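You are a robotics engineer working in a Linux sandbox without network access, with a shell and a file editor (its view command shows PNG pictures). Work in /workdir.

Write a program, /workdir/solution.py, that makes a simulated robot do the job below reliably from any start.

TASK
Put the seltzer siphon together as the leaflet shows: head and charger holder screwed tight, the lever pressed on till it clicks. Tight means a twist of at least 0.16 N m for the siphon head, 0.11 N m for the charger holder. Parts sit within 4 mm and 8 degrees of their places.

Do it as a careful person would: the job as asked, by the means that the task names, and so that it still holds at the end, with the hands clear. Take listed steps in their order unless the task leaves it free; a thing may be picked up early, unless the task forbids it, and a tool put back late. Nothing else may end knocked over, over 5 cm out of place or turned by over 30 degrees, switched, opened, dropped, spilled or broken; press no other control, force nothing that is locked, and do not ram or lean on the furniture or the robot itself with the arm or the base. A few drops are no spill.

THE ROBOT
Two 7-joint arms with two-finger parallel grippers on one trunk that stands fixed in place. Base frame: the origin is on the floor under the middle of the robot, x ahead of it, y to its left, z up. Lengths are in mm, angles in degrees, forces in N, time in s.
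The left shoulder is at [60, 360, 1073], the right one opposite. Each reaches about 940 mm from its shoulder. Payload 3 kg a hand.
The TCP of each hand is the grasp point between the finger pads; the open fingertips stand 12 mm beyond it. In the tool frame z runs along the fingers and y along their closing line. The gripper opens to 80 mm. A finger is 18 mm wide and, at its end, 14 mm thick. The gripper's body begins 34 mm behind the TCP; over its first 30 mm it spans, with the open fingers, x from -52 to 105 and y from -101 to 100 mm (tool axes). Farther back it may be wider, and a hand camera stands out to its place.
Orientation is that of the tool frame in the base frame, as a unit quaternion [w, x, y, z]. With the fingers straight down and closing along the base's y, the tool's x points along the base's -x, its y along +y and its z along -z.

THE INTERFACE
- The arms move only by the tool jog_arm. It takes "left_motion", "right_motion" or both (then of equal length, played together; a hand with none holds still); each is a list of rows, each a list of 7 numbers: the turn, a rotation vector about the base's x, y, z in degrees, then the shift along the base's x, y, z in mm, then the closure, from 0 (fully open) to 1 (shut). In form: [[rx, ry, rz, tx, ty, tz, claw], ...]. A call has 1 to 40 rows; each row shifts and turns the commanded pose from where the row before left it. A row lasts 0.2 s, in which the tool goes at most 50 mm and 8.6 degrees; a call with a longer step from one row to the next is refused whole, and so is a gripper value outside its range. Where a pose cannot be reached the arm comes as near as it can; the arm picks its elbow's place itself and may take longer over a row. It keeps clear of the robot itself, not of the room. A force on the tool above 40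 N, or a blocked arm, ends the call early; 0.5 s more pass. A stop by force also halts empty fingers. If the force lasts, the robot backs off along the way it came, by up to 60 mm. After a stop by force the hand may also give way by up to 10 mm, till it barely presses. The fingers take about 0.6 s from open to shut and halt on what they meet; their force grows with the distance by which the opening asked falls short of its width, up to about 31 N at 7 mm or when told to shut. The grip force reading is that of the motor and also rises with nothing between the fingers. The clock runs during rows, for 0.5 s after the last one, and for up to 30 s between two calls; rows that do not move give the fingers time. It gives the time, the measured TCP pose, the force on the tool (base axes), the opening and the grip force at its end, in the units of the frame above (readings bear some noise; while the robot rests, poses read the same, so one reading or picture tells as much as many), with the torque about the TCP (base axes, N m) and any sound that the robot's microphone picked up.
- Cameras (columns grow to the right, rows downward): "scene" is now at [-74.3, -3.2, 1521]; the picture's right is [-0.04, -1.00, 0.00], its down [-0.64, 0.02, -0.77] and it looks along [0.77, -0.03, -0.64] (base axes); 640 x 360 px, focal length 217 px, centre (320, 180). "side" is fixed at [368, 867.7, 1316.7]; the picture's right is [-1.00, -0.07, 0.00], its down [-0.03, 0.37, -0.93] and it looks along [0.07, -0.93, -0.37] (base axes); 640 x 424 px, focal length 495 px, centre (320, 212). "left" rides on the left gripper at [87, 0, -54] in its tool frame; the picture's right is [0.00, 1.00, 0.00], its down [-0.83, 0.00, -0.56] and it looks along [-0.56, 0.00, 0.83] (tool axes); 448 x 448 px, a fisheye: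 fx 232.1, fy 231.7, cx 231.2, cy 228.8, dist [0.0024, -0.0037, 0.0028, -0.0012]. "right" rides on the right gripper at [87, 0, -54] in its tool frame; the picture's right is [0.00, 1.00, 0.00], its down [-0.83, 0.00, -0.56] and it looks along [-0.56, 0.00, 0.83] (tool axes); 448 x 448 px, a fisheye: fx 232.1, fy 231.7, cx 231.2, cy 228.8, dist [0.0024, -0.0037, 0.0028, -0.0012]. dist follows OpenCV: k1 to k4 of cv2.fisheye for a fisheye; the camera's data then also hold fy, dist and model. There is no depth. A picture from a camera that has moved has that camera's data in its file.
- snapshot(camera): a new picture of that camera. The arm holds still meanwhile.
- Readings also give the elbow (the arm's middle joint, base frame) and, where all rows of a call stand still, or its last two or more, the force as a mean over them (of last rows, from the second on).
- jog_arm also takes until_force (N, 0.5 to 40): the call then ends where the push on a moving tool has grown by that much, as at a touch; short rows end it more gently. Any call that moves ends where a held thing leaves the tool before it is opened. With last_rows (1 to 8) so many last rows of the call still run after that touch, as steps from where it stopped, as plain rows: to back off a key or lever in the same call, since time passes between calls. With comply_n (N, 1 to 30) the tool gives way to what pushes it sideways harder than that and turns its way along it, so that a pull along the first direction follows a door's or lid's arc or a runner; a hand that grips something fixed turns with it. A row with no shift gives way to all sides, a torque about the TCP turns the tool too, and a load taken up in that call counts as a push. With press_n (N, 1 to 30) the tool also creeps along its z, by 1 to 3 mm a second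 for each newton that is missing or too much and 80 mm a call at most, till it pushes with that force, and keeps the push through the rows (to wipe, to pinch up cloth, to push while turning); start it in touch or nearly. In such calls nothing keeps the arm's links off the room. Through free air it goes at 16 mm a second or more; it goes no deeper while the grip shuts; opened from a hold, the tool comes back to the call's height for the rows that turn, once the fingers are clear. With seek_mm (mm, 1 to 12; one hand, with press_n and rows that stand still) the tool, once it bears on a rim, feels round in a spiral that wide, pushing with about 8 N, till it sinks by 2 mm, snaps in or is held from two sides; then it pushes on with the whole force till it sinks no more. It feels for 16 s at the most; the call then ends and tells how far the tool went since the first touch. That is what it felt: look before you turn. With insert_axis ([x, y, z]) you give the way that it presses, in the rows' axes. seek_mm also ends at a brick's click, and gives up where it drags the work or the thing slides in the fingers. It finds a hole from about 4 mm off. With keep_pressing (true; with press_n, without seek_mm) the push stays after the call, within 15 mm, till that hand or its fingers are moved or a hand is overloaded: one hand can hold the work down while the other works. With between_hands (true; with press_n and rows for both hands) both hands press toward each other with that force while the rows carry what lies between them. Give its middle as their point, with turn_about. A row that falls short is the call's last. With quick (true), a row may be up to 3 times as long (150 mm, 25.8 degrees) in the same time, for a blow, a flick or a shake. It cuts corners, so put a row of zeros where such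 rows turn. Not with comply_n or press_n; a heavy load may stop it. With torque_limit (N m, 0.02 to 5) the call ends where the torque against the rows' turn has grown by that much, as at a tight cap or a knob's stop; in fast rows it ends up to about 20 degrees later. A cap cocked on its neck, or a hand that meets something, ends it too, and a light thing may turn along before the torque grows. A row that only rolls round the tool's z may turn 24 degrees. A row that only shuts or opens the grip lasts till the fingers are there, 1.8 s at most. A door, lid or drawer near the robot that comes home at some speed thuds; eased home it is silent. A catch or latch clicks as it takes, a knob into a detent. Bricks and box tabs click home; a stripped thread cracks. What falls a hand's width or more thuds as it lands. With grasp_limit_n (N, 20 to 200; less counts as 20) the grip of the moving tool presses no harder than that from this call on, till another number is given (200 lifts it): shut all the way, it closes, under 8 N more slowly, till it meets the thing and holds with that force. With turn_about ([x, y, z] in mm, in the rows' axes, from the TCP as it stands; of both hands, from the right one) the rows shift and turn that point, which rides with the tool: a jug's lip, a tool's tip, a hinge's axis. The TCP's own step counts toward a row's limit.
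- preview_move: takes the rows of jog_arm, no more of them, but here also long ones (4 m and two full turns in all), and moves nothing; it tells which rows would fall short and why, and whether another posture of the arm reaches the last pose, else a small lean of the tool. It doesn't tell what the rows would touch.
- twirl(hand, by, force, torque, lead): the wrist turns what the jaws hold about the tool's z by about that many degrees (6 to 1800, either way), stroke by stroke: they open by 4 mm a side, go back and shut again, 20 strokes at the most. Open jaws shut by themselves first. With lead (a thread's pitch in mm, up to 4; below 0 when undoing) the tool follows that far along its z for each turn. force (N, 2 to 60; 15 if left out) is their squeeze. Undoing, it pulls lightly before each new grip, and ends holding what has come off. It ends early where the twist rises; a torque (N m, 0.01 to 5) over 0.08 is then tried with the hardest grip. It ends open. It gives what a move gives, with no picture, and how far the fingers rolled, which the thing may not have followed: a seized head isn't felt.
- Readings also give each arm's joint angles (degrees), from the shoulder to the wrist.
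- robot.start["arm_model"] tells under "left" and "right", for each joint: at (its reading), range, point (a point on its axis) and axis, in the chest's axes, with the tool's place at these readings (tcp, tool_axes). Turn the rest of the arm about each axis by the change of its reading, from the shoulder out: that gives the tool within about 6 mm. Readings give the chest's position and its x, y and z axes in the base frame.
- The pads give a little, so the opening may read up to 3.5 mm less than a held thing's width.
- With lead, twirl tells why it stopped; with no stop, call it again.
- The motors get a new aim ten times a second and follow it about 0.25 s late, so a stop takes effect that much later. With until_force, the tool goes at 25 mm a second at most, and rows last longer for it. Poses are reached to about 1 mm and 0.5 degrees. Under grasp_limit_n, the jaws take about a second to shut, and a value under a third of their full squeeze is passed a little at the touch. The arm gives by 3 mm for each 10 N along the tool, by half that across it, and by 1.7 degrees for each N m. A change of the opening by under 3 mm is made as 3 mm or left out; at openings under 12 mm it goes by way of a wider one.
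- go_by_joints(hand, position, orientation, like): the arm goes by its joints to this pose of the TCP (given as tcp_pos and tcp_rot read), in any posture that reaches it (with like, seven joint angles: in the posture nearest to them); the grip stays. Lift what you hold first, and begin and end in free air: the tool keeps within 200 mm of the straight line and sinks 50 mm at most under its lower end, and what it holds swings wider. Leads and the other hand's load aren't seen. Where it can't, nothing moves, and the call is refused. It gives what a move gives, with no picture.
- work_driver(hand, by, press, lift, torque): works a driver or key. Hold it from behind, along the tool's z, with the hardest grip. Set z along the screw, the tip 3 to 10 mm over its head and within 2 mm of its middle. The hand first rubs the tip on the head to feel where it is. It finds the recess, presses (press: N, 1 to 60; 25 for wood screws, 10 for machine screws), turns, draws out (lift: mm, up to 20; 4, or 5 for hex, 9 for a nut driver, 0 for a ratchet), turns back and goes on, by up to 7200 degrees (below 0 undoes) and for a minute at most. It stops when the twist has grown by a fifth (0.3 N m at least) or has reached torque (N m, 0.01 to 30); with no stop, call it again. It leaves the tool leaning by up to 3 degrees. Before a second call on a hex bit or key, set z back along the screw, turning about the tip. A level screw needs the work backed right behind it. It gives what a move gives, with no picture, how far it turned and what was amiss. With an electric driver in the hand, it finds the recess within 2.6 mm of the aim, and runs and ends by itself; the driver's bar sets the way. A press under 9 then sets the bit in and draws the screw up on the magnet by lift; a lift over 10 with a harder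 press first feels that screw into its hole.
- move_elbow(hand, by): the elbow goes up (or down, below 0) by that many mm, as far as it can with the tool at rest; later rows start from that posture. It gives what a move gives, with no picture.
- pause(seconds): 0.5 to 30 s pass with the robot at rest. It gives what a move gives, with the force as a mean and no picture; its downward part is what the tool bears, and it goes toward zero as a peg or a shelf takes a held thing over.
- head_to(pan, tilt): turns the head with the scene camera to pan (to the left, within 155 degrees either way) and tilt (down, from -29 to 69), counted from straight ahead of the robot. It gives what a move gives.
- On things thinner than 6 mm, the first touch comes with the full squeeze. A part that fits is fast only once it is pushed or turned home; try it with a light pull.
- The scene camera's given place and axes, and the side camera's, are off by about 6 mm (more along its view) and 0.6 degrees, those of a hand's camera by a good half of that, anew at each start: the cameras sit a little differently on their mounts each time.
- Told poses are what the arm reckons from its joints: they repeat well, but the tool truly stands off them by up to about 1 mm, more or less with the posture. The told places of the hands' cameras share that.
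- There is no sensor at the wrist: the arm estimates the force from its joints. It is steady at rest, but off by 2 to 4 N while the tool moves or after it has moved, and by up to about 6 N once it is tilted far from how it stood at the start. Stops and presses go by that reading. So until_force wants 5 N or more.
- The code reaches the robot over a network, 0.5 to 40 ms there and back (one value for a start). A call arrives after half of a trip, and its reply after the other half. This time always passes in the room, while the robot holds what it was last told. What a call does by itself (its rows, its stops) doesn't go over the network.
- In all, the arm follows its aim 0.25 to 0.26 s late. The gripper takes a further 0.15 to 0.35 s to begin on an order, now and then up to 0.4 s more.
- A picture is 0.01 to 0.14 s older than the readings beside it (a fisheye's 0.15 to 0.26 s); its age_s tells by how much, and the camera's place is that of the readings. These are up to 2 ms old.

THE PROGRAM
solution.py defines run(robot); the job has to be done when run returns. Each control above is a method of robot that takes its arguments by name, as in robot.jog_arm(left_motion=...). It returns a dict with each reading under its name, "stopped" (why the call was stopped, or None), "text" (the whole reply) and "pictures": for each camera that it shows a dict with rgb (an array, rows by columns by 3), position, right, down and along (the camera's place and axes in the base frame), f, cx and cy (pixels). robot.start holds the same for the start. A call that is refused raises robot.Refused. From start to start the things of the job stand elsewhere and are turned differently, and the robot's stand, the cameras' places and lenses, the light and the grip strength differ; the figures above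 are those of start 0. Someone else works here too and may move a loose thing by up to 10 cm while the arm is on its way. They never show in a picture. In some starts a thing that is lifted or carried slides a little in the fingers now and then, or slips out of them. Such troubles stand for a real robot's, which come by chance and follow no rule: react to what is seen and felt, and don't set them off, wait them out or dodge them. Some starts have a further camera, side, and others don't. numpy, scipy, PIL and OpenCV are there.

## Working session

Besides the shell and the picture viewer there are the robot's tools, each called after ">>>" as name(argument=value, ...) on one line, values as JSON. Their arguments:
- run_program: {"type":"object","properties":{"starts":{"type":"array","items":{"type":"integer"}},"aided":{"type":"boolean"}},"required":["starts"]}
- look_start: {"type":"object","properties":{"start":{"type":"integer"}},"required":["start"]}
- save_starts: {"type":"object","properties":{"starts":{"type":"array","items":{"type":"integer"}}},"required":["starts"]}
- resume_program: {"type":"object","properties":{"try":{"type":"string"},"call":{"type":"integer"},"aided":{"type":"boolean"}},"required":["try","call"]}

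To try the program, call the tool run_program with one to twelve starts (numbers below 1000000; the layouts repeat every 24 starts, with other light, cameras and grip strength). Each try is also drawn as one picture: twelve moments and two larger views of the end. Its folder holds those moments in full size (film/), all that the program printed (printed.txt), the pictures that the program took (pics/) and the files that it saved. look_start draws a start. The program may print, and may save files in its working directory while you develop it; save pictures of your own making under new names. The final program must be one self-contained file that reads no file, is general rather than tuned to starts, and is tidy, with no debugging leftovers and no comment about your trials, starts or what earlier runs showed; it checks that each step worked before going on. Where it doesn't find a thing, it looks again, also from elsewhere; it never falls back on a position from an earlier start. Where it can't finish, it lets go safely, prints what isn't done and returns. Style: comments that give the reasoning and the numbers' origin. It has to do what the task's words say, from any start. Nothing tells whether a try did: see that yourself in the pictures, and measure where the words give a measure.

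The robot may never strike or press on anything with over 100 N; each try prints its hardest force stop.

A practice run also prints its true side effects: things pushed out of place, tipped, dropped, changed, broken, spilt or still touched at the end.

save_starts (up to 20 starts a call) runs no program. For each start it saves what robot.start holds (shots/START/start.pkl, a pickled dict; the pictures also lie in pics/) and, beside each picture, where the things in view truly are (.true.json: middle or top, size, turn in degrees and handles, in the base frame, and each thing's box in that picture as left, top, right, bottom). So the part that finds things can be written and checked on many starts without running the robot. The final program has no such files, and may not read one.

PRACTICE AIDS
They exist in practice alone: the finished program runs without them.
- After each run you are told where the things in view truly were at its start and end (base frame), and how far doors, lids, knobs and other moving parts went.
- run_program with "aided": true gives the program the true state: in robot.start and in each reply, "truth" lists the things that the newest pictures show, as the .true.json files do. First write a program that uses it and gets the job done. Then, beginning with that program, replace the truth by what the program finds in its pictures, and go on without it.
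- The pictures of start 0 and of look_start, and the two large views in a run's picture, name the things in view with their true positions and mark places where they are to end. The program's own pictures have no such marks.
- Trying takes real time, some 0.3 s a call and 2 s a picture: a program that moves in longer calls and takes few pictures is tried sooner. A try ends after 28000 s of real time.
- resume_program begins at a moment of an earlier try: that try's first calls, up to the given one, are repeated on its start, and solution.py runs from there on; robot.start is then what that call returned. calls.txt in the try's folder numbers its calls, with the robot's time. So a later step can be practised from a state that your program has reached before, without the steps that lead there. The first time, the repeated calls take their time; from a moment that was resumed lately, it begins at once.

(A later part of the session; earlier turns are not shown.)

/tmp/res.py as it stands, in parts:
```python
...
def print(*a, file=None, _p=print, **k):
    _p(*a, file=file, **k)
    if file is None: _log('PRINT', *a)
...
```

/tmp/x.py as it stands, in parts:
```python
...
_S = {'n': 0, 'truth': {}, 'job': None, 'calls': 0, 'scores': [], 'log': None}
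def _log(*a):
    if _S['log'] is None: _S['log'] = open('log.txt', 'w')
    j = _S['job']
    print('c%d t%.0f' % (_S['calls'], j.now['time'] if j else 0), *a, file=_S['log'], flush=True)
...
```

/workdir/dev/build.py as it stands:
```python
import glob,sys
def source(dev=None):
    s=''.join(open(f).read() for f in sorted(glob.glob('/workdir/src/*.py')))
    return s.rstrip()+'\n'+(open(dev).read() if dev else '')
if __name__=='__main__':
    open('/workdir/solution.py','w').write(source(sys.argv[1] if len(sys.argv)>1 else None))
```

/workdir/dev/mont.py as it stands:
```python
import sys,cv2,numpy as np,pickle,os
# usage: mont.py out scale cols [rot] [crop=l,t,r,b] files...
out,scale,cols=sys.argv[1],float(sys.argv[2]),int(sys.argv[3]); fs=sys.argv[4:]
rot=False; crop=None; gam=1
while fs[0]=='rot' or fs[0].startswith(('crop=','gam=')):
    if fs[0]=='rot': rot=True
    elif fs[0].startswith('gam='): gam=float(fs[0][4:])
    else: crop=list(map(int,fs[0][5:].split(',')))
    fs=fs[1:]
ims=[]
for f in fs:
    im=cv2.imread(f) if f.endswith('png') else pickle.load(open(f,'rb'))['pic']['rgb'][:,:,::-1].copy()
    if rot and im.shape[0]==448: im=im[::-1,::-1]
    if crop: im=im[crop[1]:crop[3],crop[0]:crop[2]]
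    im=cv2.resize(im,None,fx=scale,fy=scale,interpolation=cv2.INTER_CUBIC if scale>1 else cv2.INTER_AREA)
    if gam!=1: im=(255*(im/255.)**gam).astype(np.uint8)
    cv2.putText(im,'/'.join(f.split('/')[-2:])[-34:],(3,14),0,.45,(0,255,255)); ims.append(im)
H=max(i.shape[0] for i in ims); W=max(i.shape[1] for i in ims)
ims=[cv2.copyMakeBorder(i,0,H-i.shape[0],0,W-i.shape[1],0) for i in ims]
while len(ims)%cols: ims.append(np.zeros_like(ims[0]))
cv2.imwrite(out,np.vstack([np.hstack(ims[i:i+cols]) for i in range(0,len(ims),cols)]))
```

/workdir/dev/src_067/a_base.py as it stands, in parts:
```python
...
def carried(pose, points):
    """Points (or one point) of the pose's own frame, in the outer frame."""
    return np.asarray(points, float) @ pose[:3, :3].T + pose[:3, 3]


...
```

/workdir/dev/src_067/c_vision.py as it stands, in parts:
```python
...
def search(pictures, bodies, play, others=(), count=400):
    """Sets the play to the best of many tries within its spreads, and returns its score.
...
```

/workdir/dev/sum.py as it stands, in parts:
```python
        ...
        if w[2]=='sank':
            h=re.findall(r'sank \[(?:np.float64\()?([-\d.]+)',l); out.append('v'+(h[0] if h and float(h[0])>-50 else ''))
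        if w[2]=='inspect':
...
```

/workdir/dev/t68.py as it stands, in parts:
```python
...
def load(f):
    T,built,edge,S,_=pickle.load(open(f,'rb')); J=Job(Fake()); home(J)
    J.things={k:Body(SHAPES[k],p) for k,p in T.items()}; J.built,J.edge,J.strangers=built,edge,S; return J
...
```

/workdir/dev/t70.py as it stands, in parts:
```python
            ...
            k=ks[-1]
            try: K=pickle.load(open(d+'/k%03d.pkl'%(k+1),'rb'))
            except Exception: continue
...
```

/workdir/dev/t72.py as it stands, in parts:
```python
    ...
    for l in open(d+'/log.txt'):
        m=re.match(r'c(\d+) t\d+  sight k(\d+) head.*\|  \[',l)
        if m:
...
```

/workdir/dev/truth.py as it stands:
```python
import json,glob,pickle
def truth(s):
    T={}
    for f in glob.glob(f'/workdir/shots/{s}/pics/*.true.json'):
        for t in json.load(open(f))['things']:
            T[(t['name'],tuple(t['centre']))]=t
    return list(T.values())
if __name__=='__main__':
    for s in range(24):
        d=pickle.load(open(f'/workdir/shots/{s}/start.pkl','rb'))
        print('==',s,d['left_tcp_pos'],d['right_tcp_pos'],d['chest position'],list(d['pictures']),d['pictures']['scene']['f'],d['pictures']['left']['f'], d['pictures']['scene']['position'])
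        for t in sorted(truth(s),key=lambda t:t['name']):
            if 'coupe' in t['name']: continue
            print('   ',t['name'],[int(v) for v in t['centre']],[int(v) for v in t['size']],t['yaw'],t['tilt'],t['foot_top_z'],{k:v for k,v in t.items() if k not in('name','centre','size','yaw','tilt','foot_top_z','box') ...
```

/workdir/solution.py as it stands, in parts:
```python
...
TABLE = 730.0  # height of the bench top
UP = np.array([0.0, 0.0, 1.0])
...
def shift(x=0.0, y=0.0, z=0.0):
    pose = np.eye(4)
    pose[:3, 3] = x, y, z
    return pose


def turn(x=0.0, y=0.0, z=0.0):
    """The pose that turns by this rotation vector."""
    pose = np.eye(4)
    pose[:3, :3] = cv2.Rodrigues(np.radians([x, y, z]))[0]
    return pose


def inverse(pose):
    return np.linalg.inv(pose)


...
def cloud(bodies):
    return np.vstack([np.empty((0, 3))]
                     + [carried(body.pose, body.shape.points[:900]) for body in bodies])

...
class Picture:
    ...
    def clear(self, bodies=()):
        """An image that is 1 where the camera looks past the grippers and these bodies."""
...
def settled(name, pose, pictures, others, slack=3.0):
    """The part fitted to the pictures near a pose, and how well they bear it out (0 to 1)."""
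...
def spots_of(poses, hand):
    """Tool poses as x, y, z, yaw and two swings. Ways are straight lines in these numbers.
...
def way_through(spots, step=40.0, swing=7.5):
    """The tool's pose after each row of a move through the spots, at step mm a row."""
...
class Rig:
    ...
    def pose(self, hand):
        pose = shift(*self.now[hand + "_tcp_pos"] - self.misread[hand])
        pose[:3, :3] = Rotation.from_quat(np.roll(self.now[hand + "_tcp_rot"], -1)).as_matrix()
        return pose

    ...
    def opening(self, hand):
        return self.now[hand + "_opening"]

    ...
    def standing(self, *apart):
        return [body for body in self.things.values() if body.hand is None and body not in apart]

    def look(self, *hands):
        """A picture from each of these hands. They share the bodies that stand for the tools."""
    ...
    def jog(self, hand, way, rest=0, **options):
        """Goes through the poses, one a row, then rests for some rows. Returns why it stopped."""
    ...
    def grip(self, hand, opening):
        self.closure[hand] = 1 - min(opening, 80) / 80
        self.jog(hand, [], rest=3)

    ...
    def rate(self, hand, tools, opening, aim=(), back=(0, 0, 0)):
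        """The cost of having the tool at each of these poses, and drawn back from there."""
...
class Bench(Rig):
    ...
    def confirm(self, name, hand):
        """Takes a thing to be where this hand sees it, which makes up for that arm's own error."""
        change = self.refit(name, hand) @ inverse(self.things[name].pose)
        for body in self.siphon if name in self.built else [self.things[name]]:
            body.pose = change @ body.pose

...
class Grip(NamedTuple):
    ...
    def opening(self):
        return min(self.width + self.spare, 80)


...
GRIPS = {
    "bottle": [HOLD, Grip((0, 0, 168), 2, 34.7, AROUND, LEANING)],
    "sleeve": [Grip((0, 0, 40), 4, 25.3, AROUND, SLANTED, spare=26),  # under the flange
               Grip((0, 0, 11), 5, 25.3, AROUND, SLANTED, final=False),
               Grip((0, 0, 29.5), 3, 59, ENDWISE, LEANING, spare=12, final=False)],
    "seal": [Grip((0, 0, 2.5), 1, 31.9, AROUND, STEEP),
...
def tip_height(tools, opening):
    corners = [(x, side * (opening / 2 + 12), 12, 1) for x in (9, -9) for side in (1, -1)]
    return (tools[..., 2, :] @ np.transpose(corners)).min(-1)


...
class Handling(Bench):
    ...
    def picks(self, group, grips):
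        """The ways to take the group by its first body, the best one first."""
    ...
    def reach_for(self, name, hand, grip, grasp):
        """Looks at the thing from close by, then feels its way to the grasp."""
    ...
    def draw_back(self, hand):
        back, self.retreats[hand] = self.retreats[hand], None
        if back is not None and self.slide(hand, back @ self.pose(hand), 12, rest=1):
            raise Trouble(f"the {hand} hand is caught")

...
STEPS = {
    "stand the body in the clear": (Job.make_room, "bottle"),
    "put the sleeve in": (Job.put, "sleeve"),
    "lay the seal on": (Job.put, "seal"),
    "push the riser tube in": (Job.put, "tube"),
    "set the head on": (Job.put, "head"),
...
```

>>> resume_program(try="068_start217", call=82, aided=true)

```text
start 217: the program ran to its end; ended at 158 s after 12 calls; force stops 0; side effects: none; picture: runs/070_start217/film.png
truly, at the start (base frame, mm): siphon body middle [680.0, 179.0, 819.0], turned -62.0 degrees; neck sleeve middle [824.0, 193.0, 779.0], turned -81.0 degrees; red seal middle [607.0, 28.0, 752.0], turned -105.0 degrees; riser tube middle [832.0, 139.0, 825.0], turned -81.0 degrees; soda charger middle [782.0, -88.0, 762.0], turned -5.0 degrees; siphon head middle [728.0, -274.0, 762.0], turned 157.0 degrees; siphon lever middle [875.0, -193.0, 738.0], turned -82.0 degrees; charger holder middle [777.0, -379.0, 746.0], turned -56.0 degrees; gold-rimmed coupe middle [735.0, 355.0, 774.0], turned -90.0 degrees; gold-rimmed coupe middle [635.0, 450.0, 774.0], turned -90.0 degrees; gold-rimmed coupe middle [735.0, 450.0, 774.0], turned -90.0 degrees; gold-rimmed coupe middle [635.0, 545.0, 774.0], turned -90.0 degrees; gold-rimmed coupe middle [835.0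, 450.0, 774.0], turned -90.0 degrees; gold-rimmed coupe middle [735.0, 545.0, 774.0], turned -90.0 degrees
truly, at the end (base frame, mm): siphon body middle [699.0, -2.0, 819.0], turned -62.0 degrees; neck sleeve middle [699.0, -3.0, 882.0], turned -62.0 degrees; red seal middle [765.0, -77.0, 732.0], turned -17.0 degrees; riser tube middle [832.0, 139.0, 825.0], turned -81.0 degrees; soda charger middle [807.0, -126.0, 739.0], turned 31.0 degrees; siphon head middle [728.0, -274.0, 762.0], turned 157.0 degrees; siphon lever middle [875.0, -193.0, 738.0], turned -82.0 degrees; charger holder middle [777.0, -379.0, 746.0], turned -56.0 degrees; drying peg middle [607.0, 28.0, 743.0], turned -105.0 degrees; drying block middle [832.0, 139.0, 750.0], turned -81.0 degrees; gold-rimmed coupe middle [735.0, 355.0, 774.0], turned -90.0 degrees; leaflet middle [1058.0, -119.0, 863.0], turned -95.0 degrees; gold-rimmed coupe middle [735.0, 450.0, 774.0], turned -90.0 degrees; gold-rimmed coupe middle [635.0, 450.0, 774.0], turned -90.0 degrees; gold-rimmed coupe middle [835.0, 450.0, 774.0], turned -90.0 degrees
31 [699.8, -1.7, 924.7] 32.6 6.6 None [([699.0, -2.0, 924.0], 0)]
34.2 [699.8, -1.7, 924.7] 33.6 0.1 thud [([765.0, -77.0, 732.0], 180)]
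37.4 [699.8, -1.7, 924.7] 37.7 0.1 None [([765.0, -77.0, 732.0], 180)]
40.6 [699.8, -1.7, 924.7] 40.8 0.0 None [([765.0, -77.0, 732.0], 180)]
44 [699.8, -1.7, 924.7] 43.7 0.0 None [([765.0, -77.0, 732.0], 180)]
54 [699.8, -1.7, 924.7] 53.8 0.0 None [([765.0, -77.0, 732.0], 180)]
```

```bash
cd /workdir; cp dev/solution_067.py solution.py; python3 dev/mont.py dev/v.png 2 3 rot crop=125,70,315,200 gam=0.7 $(ls runs/070_start217/pics/*right.png | head -6)
```

```text
(no output)
```

View /workdir/dev/v.png

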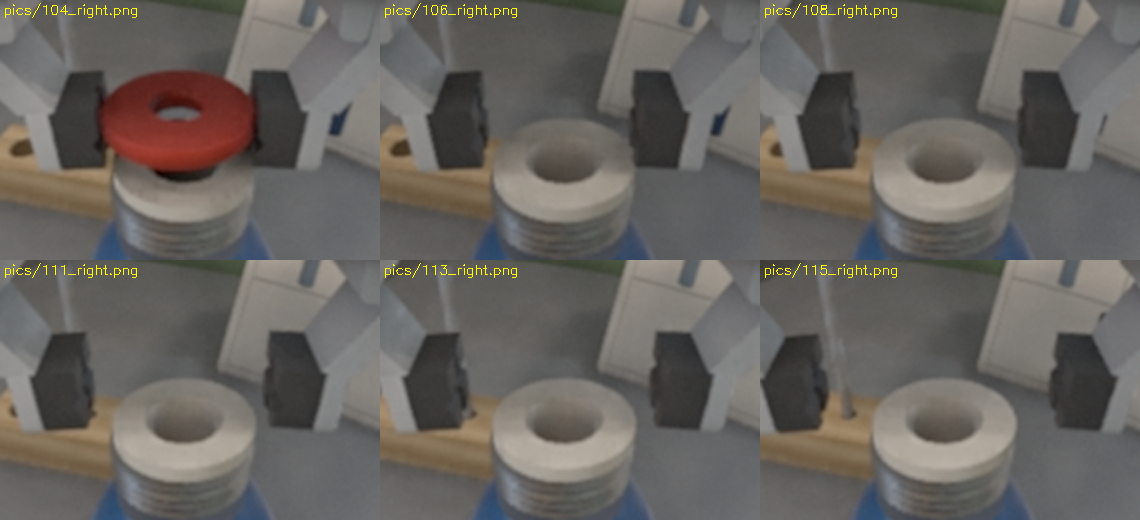

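```bash
cd /workdir/dev; cat > t82.py <<'E'
from vt import *
import re
R=[]
for f in sorted(glob.glob('../runs/0[1-6]*/log.txt')):
    L=open(f).read().split('\n')
    for i,l in enumerate(L):
        m=re.search(r'inspect seal.* off \[([^\]]*)\]',l)
        if not m: continue
        prev=L[max(0,i-5):i]; s=[p for p in prev if ' sank [' in p]; g=[p for p in prev if 'sight' in p and '| seal' in p]
        if not s or not g: continue
        try:
            h=float(re.search(r'sank \[(?:np.float64\()?([-\d.]+)',s[-1])[1]); k=int(re.search(r'sight k(\d+)',g[-1])[1])
            d=pickle.load(open(f.replace('log.txt','k%03d.pkl'%k),'rb'))
        except Exception as e: continue
        T,hand=d['things']['seal']; c=carried(T,(0,0,2.5)); tool=d['tools'][hand]
        off=np.array([float(x) for x in m[1].split()]); op=float(s[-1].split()[-1])
        R.append([int(f[8:11]),h,c[0],c[2],math.degrees(math.asin(tool[2,0])),off[:2]@tool[:2,0],off[:2]@tool[:2,1],op])
R=np.array(R); D=np.hypot(R[:,5],R[:,6]); np.set_printoptions(precision=1)
for lo,hi in ((-5,3),(3,6),(6,9),(9,11),(11,20)):
    m=(R[:,1]>=lo)&(R[:,1]<hi)
    if m.any(): print('drop',lo,hi,'n',m.sum(),'big',(D[m]>2.5).sum(),'depth',R[m,3].mean().round(1))
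for nm,c,edges in (('tilt',4,(0,5,30)),('|x|',2,(0,.5,1,1.5,2.5,9))):
    for lo,hi in zip(edges,edges[1:]):
        m=(abs(R[:,c])>=lo)&(abs(R[:,c])<hi)&(R[:,1]>8); print(nm,lo,hi,'n',m.sum(),'big',(D[m]>2.5).sum())
print('run drop x depth tilt offx offy op'); print(R[D>2.5])
E
python3 t82.py; cd ..; python3 dev/mont.py dev/v.png 8 2 rot crop=128,90,188,135 gam=0.55 runs/070_start217/pics/111_right.png runs/070_start217/pics/104_right.png
```

```text
drop -5 3 n 56 big 8 depth 9.0
drop 3 6 n 2 big 0 depth 9.6
drop 6 9 n 5 big 0 depth 1.5
drop 9 11 n 52 big 2 depth 1.2
drop 11 20 n 10 big 0 depth 0.9
tilt 0 5 n 40 big 2
tilt 5 30 n 27 big 0
|x| 0 0.5 n 34 big 0
|x| 0.5 1 n 24 big 1
|x| 1 1.5 n 7 big 1
|x| 1.5 2.5 n 2 big 0
|x| 2.5 9 n 0 big 0
run drop x depth tilt offx offy op
[[ 26.    2.7   0.6   6.4   0.5  -2.7   0.3  31.9]
 [ 26.   -1.1  -0.3   6.9   0.4   2.4   0.8  31. ]
 [ 29.    1.3   0.4   9.  -12.6  -1.1  -2.6  31.3]
 [ 35.    1.7  -0.7   8.2   0.2   2.3  -5.7  31.2]
 [ 35.   -0.6  -2.    9.7   1.6  -4.2  -3.4  30.9]
 [ 35.   -0.3   0.4   7.4   1.3  -7.3  -3.4  31.7]
 [ 35.   -0.9  -1.1   8.    0.7   3.4  -1.   31.3]
 [ 42.    9.7   1.2   0.9  -1.2   2.7   5.1  31.7]
 [ 43.   -0.6  -0.6  11.6  -1.4  -3.    0.6  27.6]
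 [ 61.    9.6   0.8   1.2  -1.1   7.1   1.3  31.6]]
```

```bash
cd /workdir; cat > dev/x_rel.py <<'E'

# many releases of the seal 10 mm over the bench, in several ways
WAYS = 'ABCE'
def _rel(self, name):
    seal = self.things['seal']; G = GRIPS['seal'][0]
    best = (np.inf,)
    for pick in self.picks([seal], [G._replace(tilts=(0,))])[:14]:
        t = seal.pose @ pick.grasp
        for s in (1, -1):
            T = shift(*s * 62 * t[:3, 0] - 8 * UP) @ t
            room = cdist([T[:2, 3]], cloud(self.standing(seal, self.things['peg']))[:, :2]).min()
            c = pick.cost + self.rate(pick.hand, np.array([T, T @ turn(y=12), T @ turn(y=-12), t @ turn(y=12), t @ turn(y=-12)]), 80, [seal, self.things['peg']]).max() + max(45 - room, 0)
            if c < best[0]: best = (c, pick, s)
    if best[0] == np.inf: return
    _, pick, s = best; hand = pick.hand
    self.reach_for('seal', hand, G, pick.grasp); self.confirm('seal', hand)
    home = seal.pose.copy(); R = home @ pick.grasp; R[:3, 3] = 0; peg = carried(home, (0, 0, 2.5))
    rng = np.random.default_rng(int(self.now['time'] * 100))
    def seen():
        P = self.look(hand); t = _S['truth'].get('seal')
        if not t or t['tilt'] > 4: return None
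        z = TABLE if t['centre'][2] < 740 else home[2, 3]
        return carried(settled('seal', shift(*t['centre'][:2], z), P, self.standing(seal))[0].pose, (0, 0, 2.5)), t
    def go(*poses, **k): return self.jog(hand, way_through(spots_of([self.pose(hand), *poses], hand), 16), rest=2, **k)
    c = peg
    for n in range(64):
        v = WAYS[n % len(WAYS)]; tilt = 12 * (v == 'B') * rng.choice([-1, 1])
        go(shift(*c) @ R @ turn(y=tilt) @ shift(x=rng.uniform(-1.5, 1.5), z=-1 + rng.uniform(-.6, .6)))
        self.grip(hand, 0); tool = self.pose(hand); local = carried(inverse(tool), c) * (1, 0, 1)
        over = shift(*s * 62 * R[:3, 0]) @ tool
        low = shift(z=TABLE + 1 - tip_height(over, 32)) @ over
        if abs(self.opening(hand) - 31.9) > 2 or go(shift(z=14) @ tool, shift(z=15) @ tool, shift(z=14) @ over, shift(z=4) @ low, low): break
        before = carried(self.pose(hand), local); op = self.opening(hand)
        if v == 'E': self.grip(hand, op - 1.2)
        self.grip(hand, 80 if v == 'C' else G.opening)
        r = seen()
        _log('REL', v, *np.round([local[0], local[2], op, *((r[0] - before) @ R[:3, :2] if r else (99, 99))], 1))
        if not r: break
        self.closure[hand] = 1 - G.opening / 80
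        go(shift(*r[0][:2], TABLE + 16) @ R, shift(*r[0][:2], TABLE + 12.7) @ R); self.grip(hand, 0)
        tool = self.pose(hand); local = carried(inverse(tool), r[0]) * (1, 0, 1); on = shift(*peg) @ R @ shift(*-local)
        if go(shift(z=34) @ tool, shift(z=13) @ on): break
        go(shift(z=11) @ on, shift(z=6) @ on, shift(z=2) @ on); self.grip(hand, G.opening)
        r = seen()
        if not r or abs(r[1]['centre'][2] - 752) > 1.5: break
        c = r[0]
    self.draw_back(hand)
STEPS.clear(); STEPS['rel'] = (_rel, 'bottle')
pickle.dump = lambda *a: None
E
cat dev/wrap.py dev/x_rel.py > /tmp/x.py; python3 dev/build.py /tmp/x.py; python3 -c "import solution"; cat > dev/rel.py <<'E'
import glob,sys,numpy as np
R={}
for f in sorted(sum((glob.glob('/workdir/runs/%s_*/log.txt'%a) for a in sys.argv[1:]),[])):
    L=[l.split()[3:] for l in open(f) if ' REL ' in l]; print(len(L),end=' ')
    for l in L: R.setdefault(l[0],[]).append([float(x) for x in l[1:]])
print()
for k,v in R.items():
    v=np.array(v); d=np.hypot(v[:,3],v[:,4]); print(k,len(v),'med %.1f'%np.median(d),'>2.5:',(d>2.5).sum(),'>5:',(d>5).sum(),v[d>4].tolist())
E
```

```text
(no output)
```

>>> run_program(starts=[217,227,220], aided=true)

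```text
start 217: the program ran to its end; ended at 1103 s after 753 calls; force stops 0; side effects: none; picture: runs/071_start217/film.png
truly, at the start (base frame, mm): siphon body middle [680.0, 179.0, 819.0], turned -62.0 degrees; neck sleeve middle [824.0, 193.0, 779.0], turned -81.0 degrees; red seal middle [607.0, 28.0, 752.0], turned -105.0 degrees; riser tube middle [832.0, 139.0, 825.0], turned -81.0 degrees; soda charger middle [782.0, -88.0, 762.0], turned -5.0 degrees; siphon head middle [728.0, -274.0, 762.0], turned 157.0 degrees; siphon lever middle [875.0, -193.0, 738.0], turned -82.0 degrees; charger holder middle [777.0, -379.0, 746.0], turned -56.0 degrees; gold-rimmed coupe middle [735.0, 355.0, 774.0], turned -90.0 degrees; gold-rimmed coupe middle [635.0, 450.0, 774.0], turned -90.0 degrees; gold-rimmed coupe middle [735.0, 450.0, 774.0], turned -90.0 degrees; gold-rimmed coupe middle [635.0, 545.0, 774.0], turned -90.0 degrees; gold-rimmed coupe middle [835.0, 450.0, 774.0], turned -90.0 degrees; gold-rimmed coupe middle [735.0, 545.0, 774.0], turned -90.0 degrees
truly, at the end (base frame, mm): siphon body middle [680.0, 179.0, 819.0], turned -62.0 degrees; neck sleeve middle [824.0, 193.0, 779.0], turned -81.0 degrees; red seal middle [607.0, 28.0, 752.0], turned -92.0 degrees; riser tube middle [832.0, 139.0, 825.0], turned -81.0 degrees; soda charger middle [782.0, -88.0, 762.0], turned -5.0 degrees; siphon head middle [728.0, -274.0, 762.0], turned 157.0 degrees; siphon lever middle [875.0, -193.0, 738.0], turned -82.0 degrees; charger holder middle [777.0, -379.0, 746.0], turned -56.0 degrees; gold-rimmed coupe middle [635.0, 450.0, 774.0], turned -90.0 degrees; gold-rimmed coupe middle [635.0, 545.0, 774.0], turned -90.0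 degrees; gold-rimmed coupe middle [735.0, 355.0, 774.0], turned -90.0 degrees; gold-rimmed coupe middle [735.0, 450.0, 774.0], turned -90.0 degrees; gold-rimmed coupe middle [735.0, 545.0, 774.0], turned -90.0 degrees; dark shelf ring middle [660.0, -600.0, 747.0], turned -90.0 degrees; shelf rest middle [660.0, -600.0, 736.0], turned -90.0 degrees
The siphon is put together.

start 227: the program ran to its end; ended at 341 s after 222 calls; force stops 0; side effects: none; picture: runs/071_start227/film.png
truly, at the start (base frame, mm): siphon body middle [773.0, -188.0, 819.0], turned -16.0 degrees; neck sleeve middle [771.0, 63.0, 779.0], turned -87.0 degrees; red seal middle [631.0, -161.0, 752.0], turned -117.0 degrees; riser tube middle [774.0, 8.0, 825.0], turned -87.0 degrees; soda charger middle [830.0, -269.0, 762.0], turned -20.0 degrees; siphon head middle [709.0, -462.0, 762.0], turned -144.0 degrees; siphon lever middle [630.0, -330.0, 738.0], turned -164.0 degrees; charger holder middle [725.0, -305.0, 746.0], turned 148.0 degrees; gold-rimmed coupe middle [735.0, 255.0, 774.0], turned -90.0 degrees; gold-rimmed coupe middle [635.0, 350.0, 774.0], turned -90.0 degrees; drying block middle [774.0, 8.0, 750.0], turned -87.0 degrees
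truly, at the end (base frame, mm): siphon body middle [773.0, -188.0, 819.0], turned -16.0 degrees; neck sleeve middle [771.0, 63.0, 779.0], turned -87.0 degrees; red seal middle [614.0, -151.0, 743.0], turned -113.0 degrees; riser tube middle [774.0, 8.0, 825.0], turned -87.0 degrees; soda charger middle [830.0, -269.0, 762.0], turned -20.0 degrees; siphon head middle [709.0, -462.0, 762.0], turned -144.0 degrees; siphon lever middle [630.0, -330.0, 738.0], turned -164.0 degrees; charger holder middle [725.0, -305.0, 746.0], turned 148.0 degrees; gold-rimmed coupe middle [635.0, 445.0, 774.0], turned -90.0 degrees; gold-rimmed coupe middle [635.0, 350.0, 774.0], turned -90.0 degrees; gold-rimmed coupe middle [735.0, 445.0, 774.0], turned -90.0 degrees; gold-rimmed coupe middle [735.0, 350.0, 774.0], turned -90.0 degrees; gold-rimmed coupe middle [735.0, 255.0, 774.0], turned -90.0 degrees; drying peg middle [630.0, -161.0, 743.0], turned -117.0 degrees
The siphon is put together.

start 220: the program ran to its end; ended at 1084 s after 753 calls; force stops 0; side effects: none; picture: runs/071_start220/film.png
truly, at the start (base frame, mm): siphon body middle [752.0, -95.0, 819.0], turned 120.0 degrees; neck sleeve middle [854.0, 127.0, 779.0], turned -106.0 degrees; red seal middle [646.0, 36.0, 752.0], turned -121.0 degrees; riser tube middle [839.0, 74.0, 825.0], turned -106.0 degrees; soda charger middle [580.0, -49.0, 762.0], turned 50.0 degrees; siphon head middle [779.0, -313.0, 762.0], turned -134.0 degrees; siphon lever middle [599.0, -270.0, 738.0], turned 10.0 degrees; charger holder middle [601.0, -121.0, 746.0], turned -49.0 degrees; gold-rimmed coupe middle [735.0, 305.0, 774.0], turned -90.0 degrees; gold-rimmed coupe middle [635.0, 400.0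, 774.0], turned -90.0 degrees; gold-rimmed coupe middle [735.0, 400.0, 774.0], turned -90.0 degrees; drying peg middle [646.0, 36.0, 743.0], turned -121.0 degrees; gold-rimmed coupe middle [835.0, 400.0, 774.0], turned -90.0 degrees; gold-rimmed coupe middle [635.0, 495.0, 774.0], turned -90.0 degrees; drying block middle [839.0, 74.0, 750.0], turned -106.0 degrees; gold-rimmed coupe middle [735.0, 495.0, 774.0], turned -90.0 degrees
truly, at the end (base frame, mm): siphon body middle [752.0, -95.0, 819.0], turned 120.0 degrees; neck sleeve middle [854.0, 127.0, 779.0], turned -106.0 degrees; red seal middle [645.0, 36.0, 752.0], turned -135.0 degrees; riser tube middle [839.0, 74.0, 825.0], turned -106.0 degrees; soda charger middle [580.0, -49.0, 762.0], turned 50.0 degrees; siphon head middle [779.0, -313.0, 762.0], turned -134.0 degrees; siphon lever middle [599.0, -270.0, 738.0], turned 10.0 degrees; charger holder middle [601.0, -121.0, 746.0], turned -49.0 degrees; gold-rimmed coupe middle [635.0, 400.0, 774.0], turned -90.0 degrees; gold-rimmed coupe middle [635.0, 495.0, 774.0], turned -90.0 degrees; gold-rimmed coupe middle [735.0, 400.0, 774.0], turned -90.0 degrees; gold-rimmed coupe middle [735.0, 495.0, 774.0], turned -90.0 degrees; gold-rimmed coupe middle [735.0, 305.0, 774.0], turned -90.0 degrees
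The siphon is put together.
```

```bash
cd /workdir; python3 dev/rel.py 071
```

```text
64 64 17 
A 37 med 0.4 >2.5: 0 >5: 0 []
B 36 med 0.4 >2.5: 0 >5: 0 []
C 36 med 0.3 >2.5: 0 >5: 0 []
E 36 med 0.3 >2.5: 0 >5: 0 []
```

```bash
cd /workdir; cat > solution.py <<'E'
import numpy as np
def tr(r):
    t=r.get('truth'); t=t.get('things',[]) if isinstance(t,dict) else t
    return [(x['centre'],x['tilt']) for x in t if x['name'] in('red seal',)]
def run(robot):
    r=robot.jog_arm(right_motion=[[0,0,0,0,0,-1,1]]*10,until_force=7)
    print(r['right_tcp_pos'],r['right_opening'],r['right_contact_force'],str(r['stopped'])[:30],tr(robot.snapshot(camera='right')))
    r=robot.jog_arm(right_motion=[[0]*6+[1-53.9/80]]*3)
    print(r['right_tcp_pos'],r['right_opening'],r.get('heard'),tr(robot.snapshot(camera='right')))
E
```

```text
(no output)
```

>>> resume_program(try="068_start217", call=82, aided=true)

```text
start 217: the program ran to its end; ended at 153 s after 4 calls; force stops 0; side effects: none; picture: runs/072_start217/film.png
truly, at the start (base frame, mm): siphon body middle [680.0, 179.0, 819.0], turned -62.0 degrees; neck sleeve middle [824.0, 193.0, 779.0], turned -81.0 degrees; red seal middle [607.0, 28.0, 752.0], turned -105.0 degrees; riser tube middle [832.0, 139.0, 825.0], turned -81.0 degrees; soda charger middle [782.0, -88.0, 762.0], turned -5.0 degrees; siphon head middle [728.0, -274.0, 762.0], turned 157.0 degrees; siphon lever middle [875.0, -193.0, 738.0], turned -82.0 degrees; charger holder middle [777.0, -379.0, 746.0], turned -56.0 degrees; gold-rimmed coupe middle [735.0, 355.0, 774.0], turned -90.0 degrees; gold-rimmed coupe middle [635.0, 450.0, 774.0], turned -90.0 degrees; gold-rimmed coupe middle [735.0, 450.0, 774.0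], turned -90.0 degrees; gold-rimmed coupe middle [635.0, 545.0, 774.0], turned -90.0 degrees; gold-rimmed coupe middle [835.0, 450.0, 774.0], turned -90.0 degrees; gold-rimmed coupe middle [735.0, 545.0, 774.0], turned -90.0 degrees
truly, at the end (base frame, mm): siphon body middle [699.0, -2.0, 819.0], turned -62.0 degrees; neck sleeve middle [699.0, -3.0, 882.0], turned -62.0 degrees; red seal middle [699.0, -2.0, 914.0], turned -93.0 degrees; riser tube middle [832.0, 139.0, 825.0], turned -81.0 degrees; soda charger middle [782.0, -88.0, 762.0], turned -5.0 degrees; siphon head middle [728.0, -274.0, 762.0], turned 157.0 degrees; siphon lever middle [875.0, -193.0, 738.0], turned -82.0 degrees; charger holder middle [777.0, -379.0, 746.0], turned -56.0 degrees; drying peg middle [607.0, 28.0, 743.0], turned -105.0 degrees; drying block middle [832.0, 139.0, 750.0], turned -81.0 degrees; gold-rimmed coupe middle [735.0, 355.0, 774.0], turned -90.0 degrees; leaflet middle [1058.0, -119.0, 863.0], turned -95.0 degrees; gold-rimmed coupe middle [735.0, 450.0, 774.0], turned -90.0 degrees; gold-rimmed coupe middle [635.0, 450.0, 774.0], turned -90.0 degrees; gold-rimmed coupe middle [835.0, 450.0, 774.0], turned -90.0 degrees
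[700.9, -1.5, 924.3] 32.2 [-0.6, 0.7, -0.5] stopped in row 7 (right hand): [([700.0, -2.0, 923.0], 0)]
[700.6, -2.6, 924.3] 54.0 None [([699.0, -2.0, 914.0], 0)]
```

```bash
cd /workdir; cp dev/solution_067.py solution.py
```

```text
(no output)
```

```bash
cd /workdir; python3 dev/build.py; cmp solution.py dev/solution_067.py && echo "solution.py is the tested version"; awk 'length>100' solution.py
```

```text
solution.py is the tested version
```

>>> run_program(starts=[228])

```text
start 228: the program ran to its end; ended at 674 s after 354 calls; force stops 0; side effects: none; picture: runs/073_start228/film.png
truly, at the start (base frame, mm): siphon body middle [633.0, -67.0, 819.0], turned 149.0 degrees; neck sleeve middle [844.0, 221.0, 779.0], turned -69.0 degrees; red seal middle [765.0, 150.0, 752.0], turned -111.0 degrees; riser tube middle [864.0, 170.0, 825.0], turned -69.0 degrees; soda charger middle [612.0, 60.0, 762.0], turned 4.0 degrees; siphon head middle [747.0, -119.0, 762.0], turned -6.0 degrees; siphon lever middle [649.0, -197.0, 738.0], turned -134.0 degrees; charger holder middle [794.0, -255.0, 746.0], turned 88.0 degrees; dark shelf ring middle [660.0, -500.0, 747.0], turned -90.0 degrees
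truly, at the end (base frame, mm): siphon body middle [699.0, 1.0, 819.0], turned 147.0 degrees; neck sleeve middle [698.0, 1.0, 882.0], turned -63.0 degrees; red seal middle [700.0, 2.0, 914.0], turned -115.0 degrees; riser tube middle [700.0, 1.0, 846.0], turned -62.0 degrees; soda charger middle [729.0, 27.0, 950.0], turned 34.0 degrees; siphon head middle [722.0, -4.0, 928.0], turned -49.0 degrees; siphon lever middle [686.0, 17.0, 959.0], turned -50.0 degrees; charger holder middle [729.0, 27.0, 962.0], turned -129.0 degrees; gold-rimmed coupe middle [635.0, 550.0, 774.0], turned -90.0 degrees; dark shelf ring middle [660.0, -500.0, 747.0], turned -90.0 degrees; gold-rimmed coupe middle [735.0, 455.0, 774.0], turned -90.0 degrees; shelf rest middle [660.0, -500.0, 736.0], turned -90.0 degrees; gold-rimmed coupe middle [735.0, 550.0, 774.0], turned -90.0 degrees; gold-rimmed coupe middle [635.0, 645.0, 774.0], turned -90.0 degrees
truly, parts that move: light switch rocker turns from -7 (shut) to 7 (open) degrees: 7 at the start, 7 to 7 on the way, 7 at the end
The head is tight: 0.39 N m after 724 degrees.
The holder is tight: 0.33 N m after 723 degrees.
The siphon is put together.
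```

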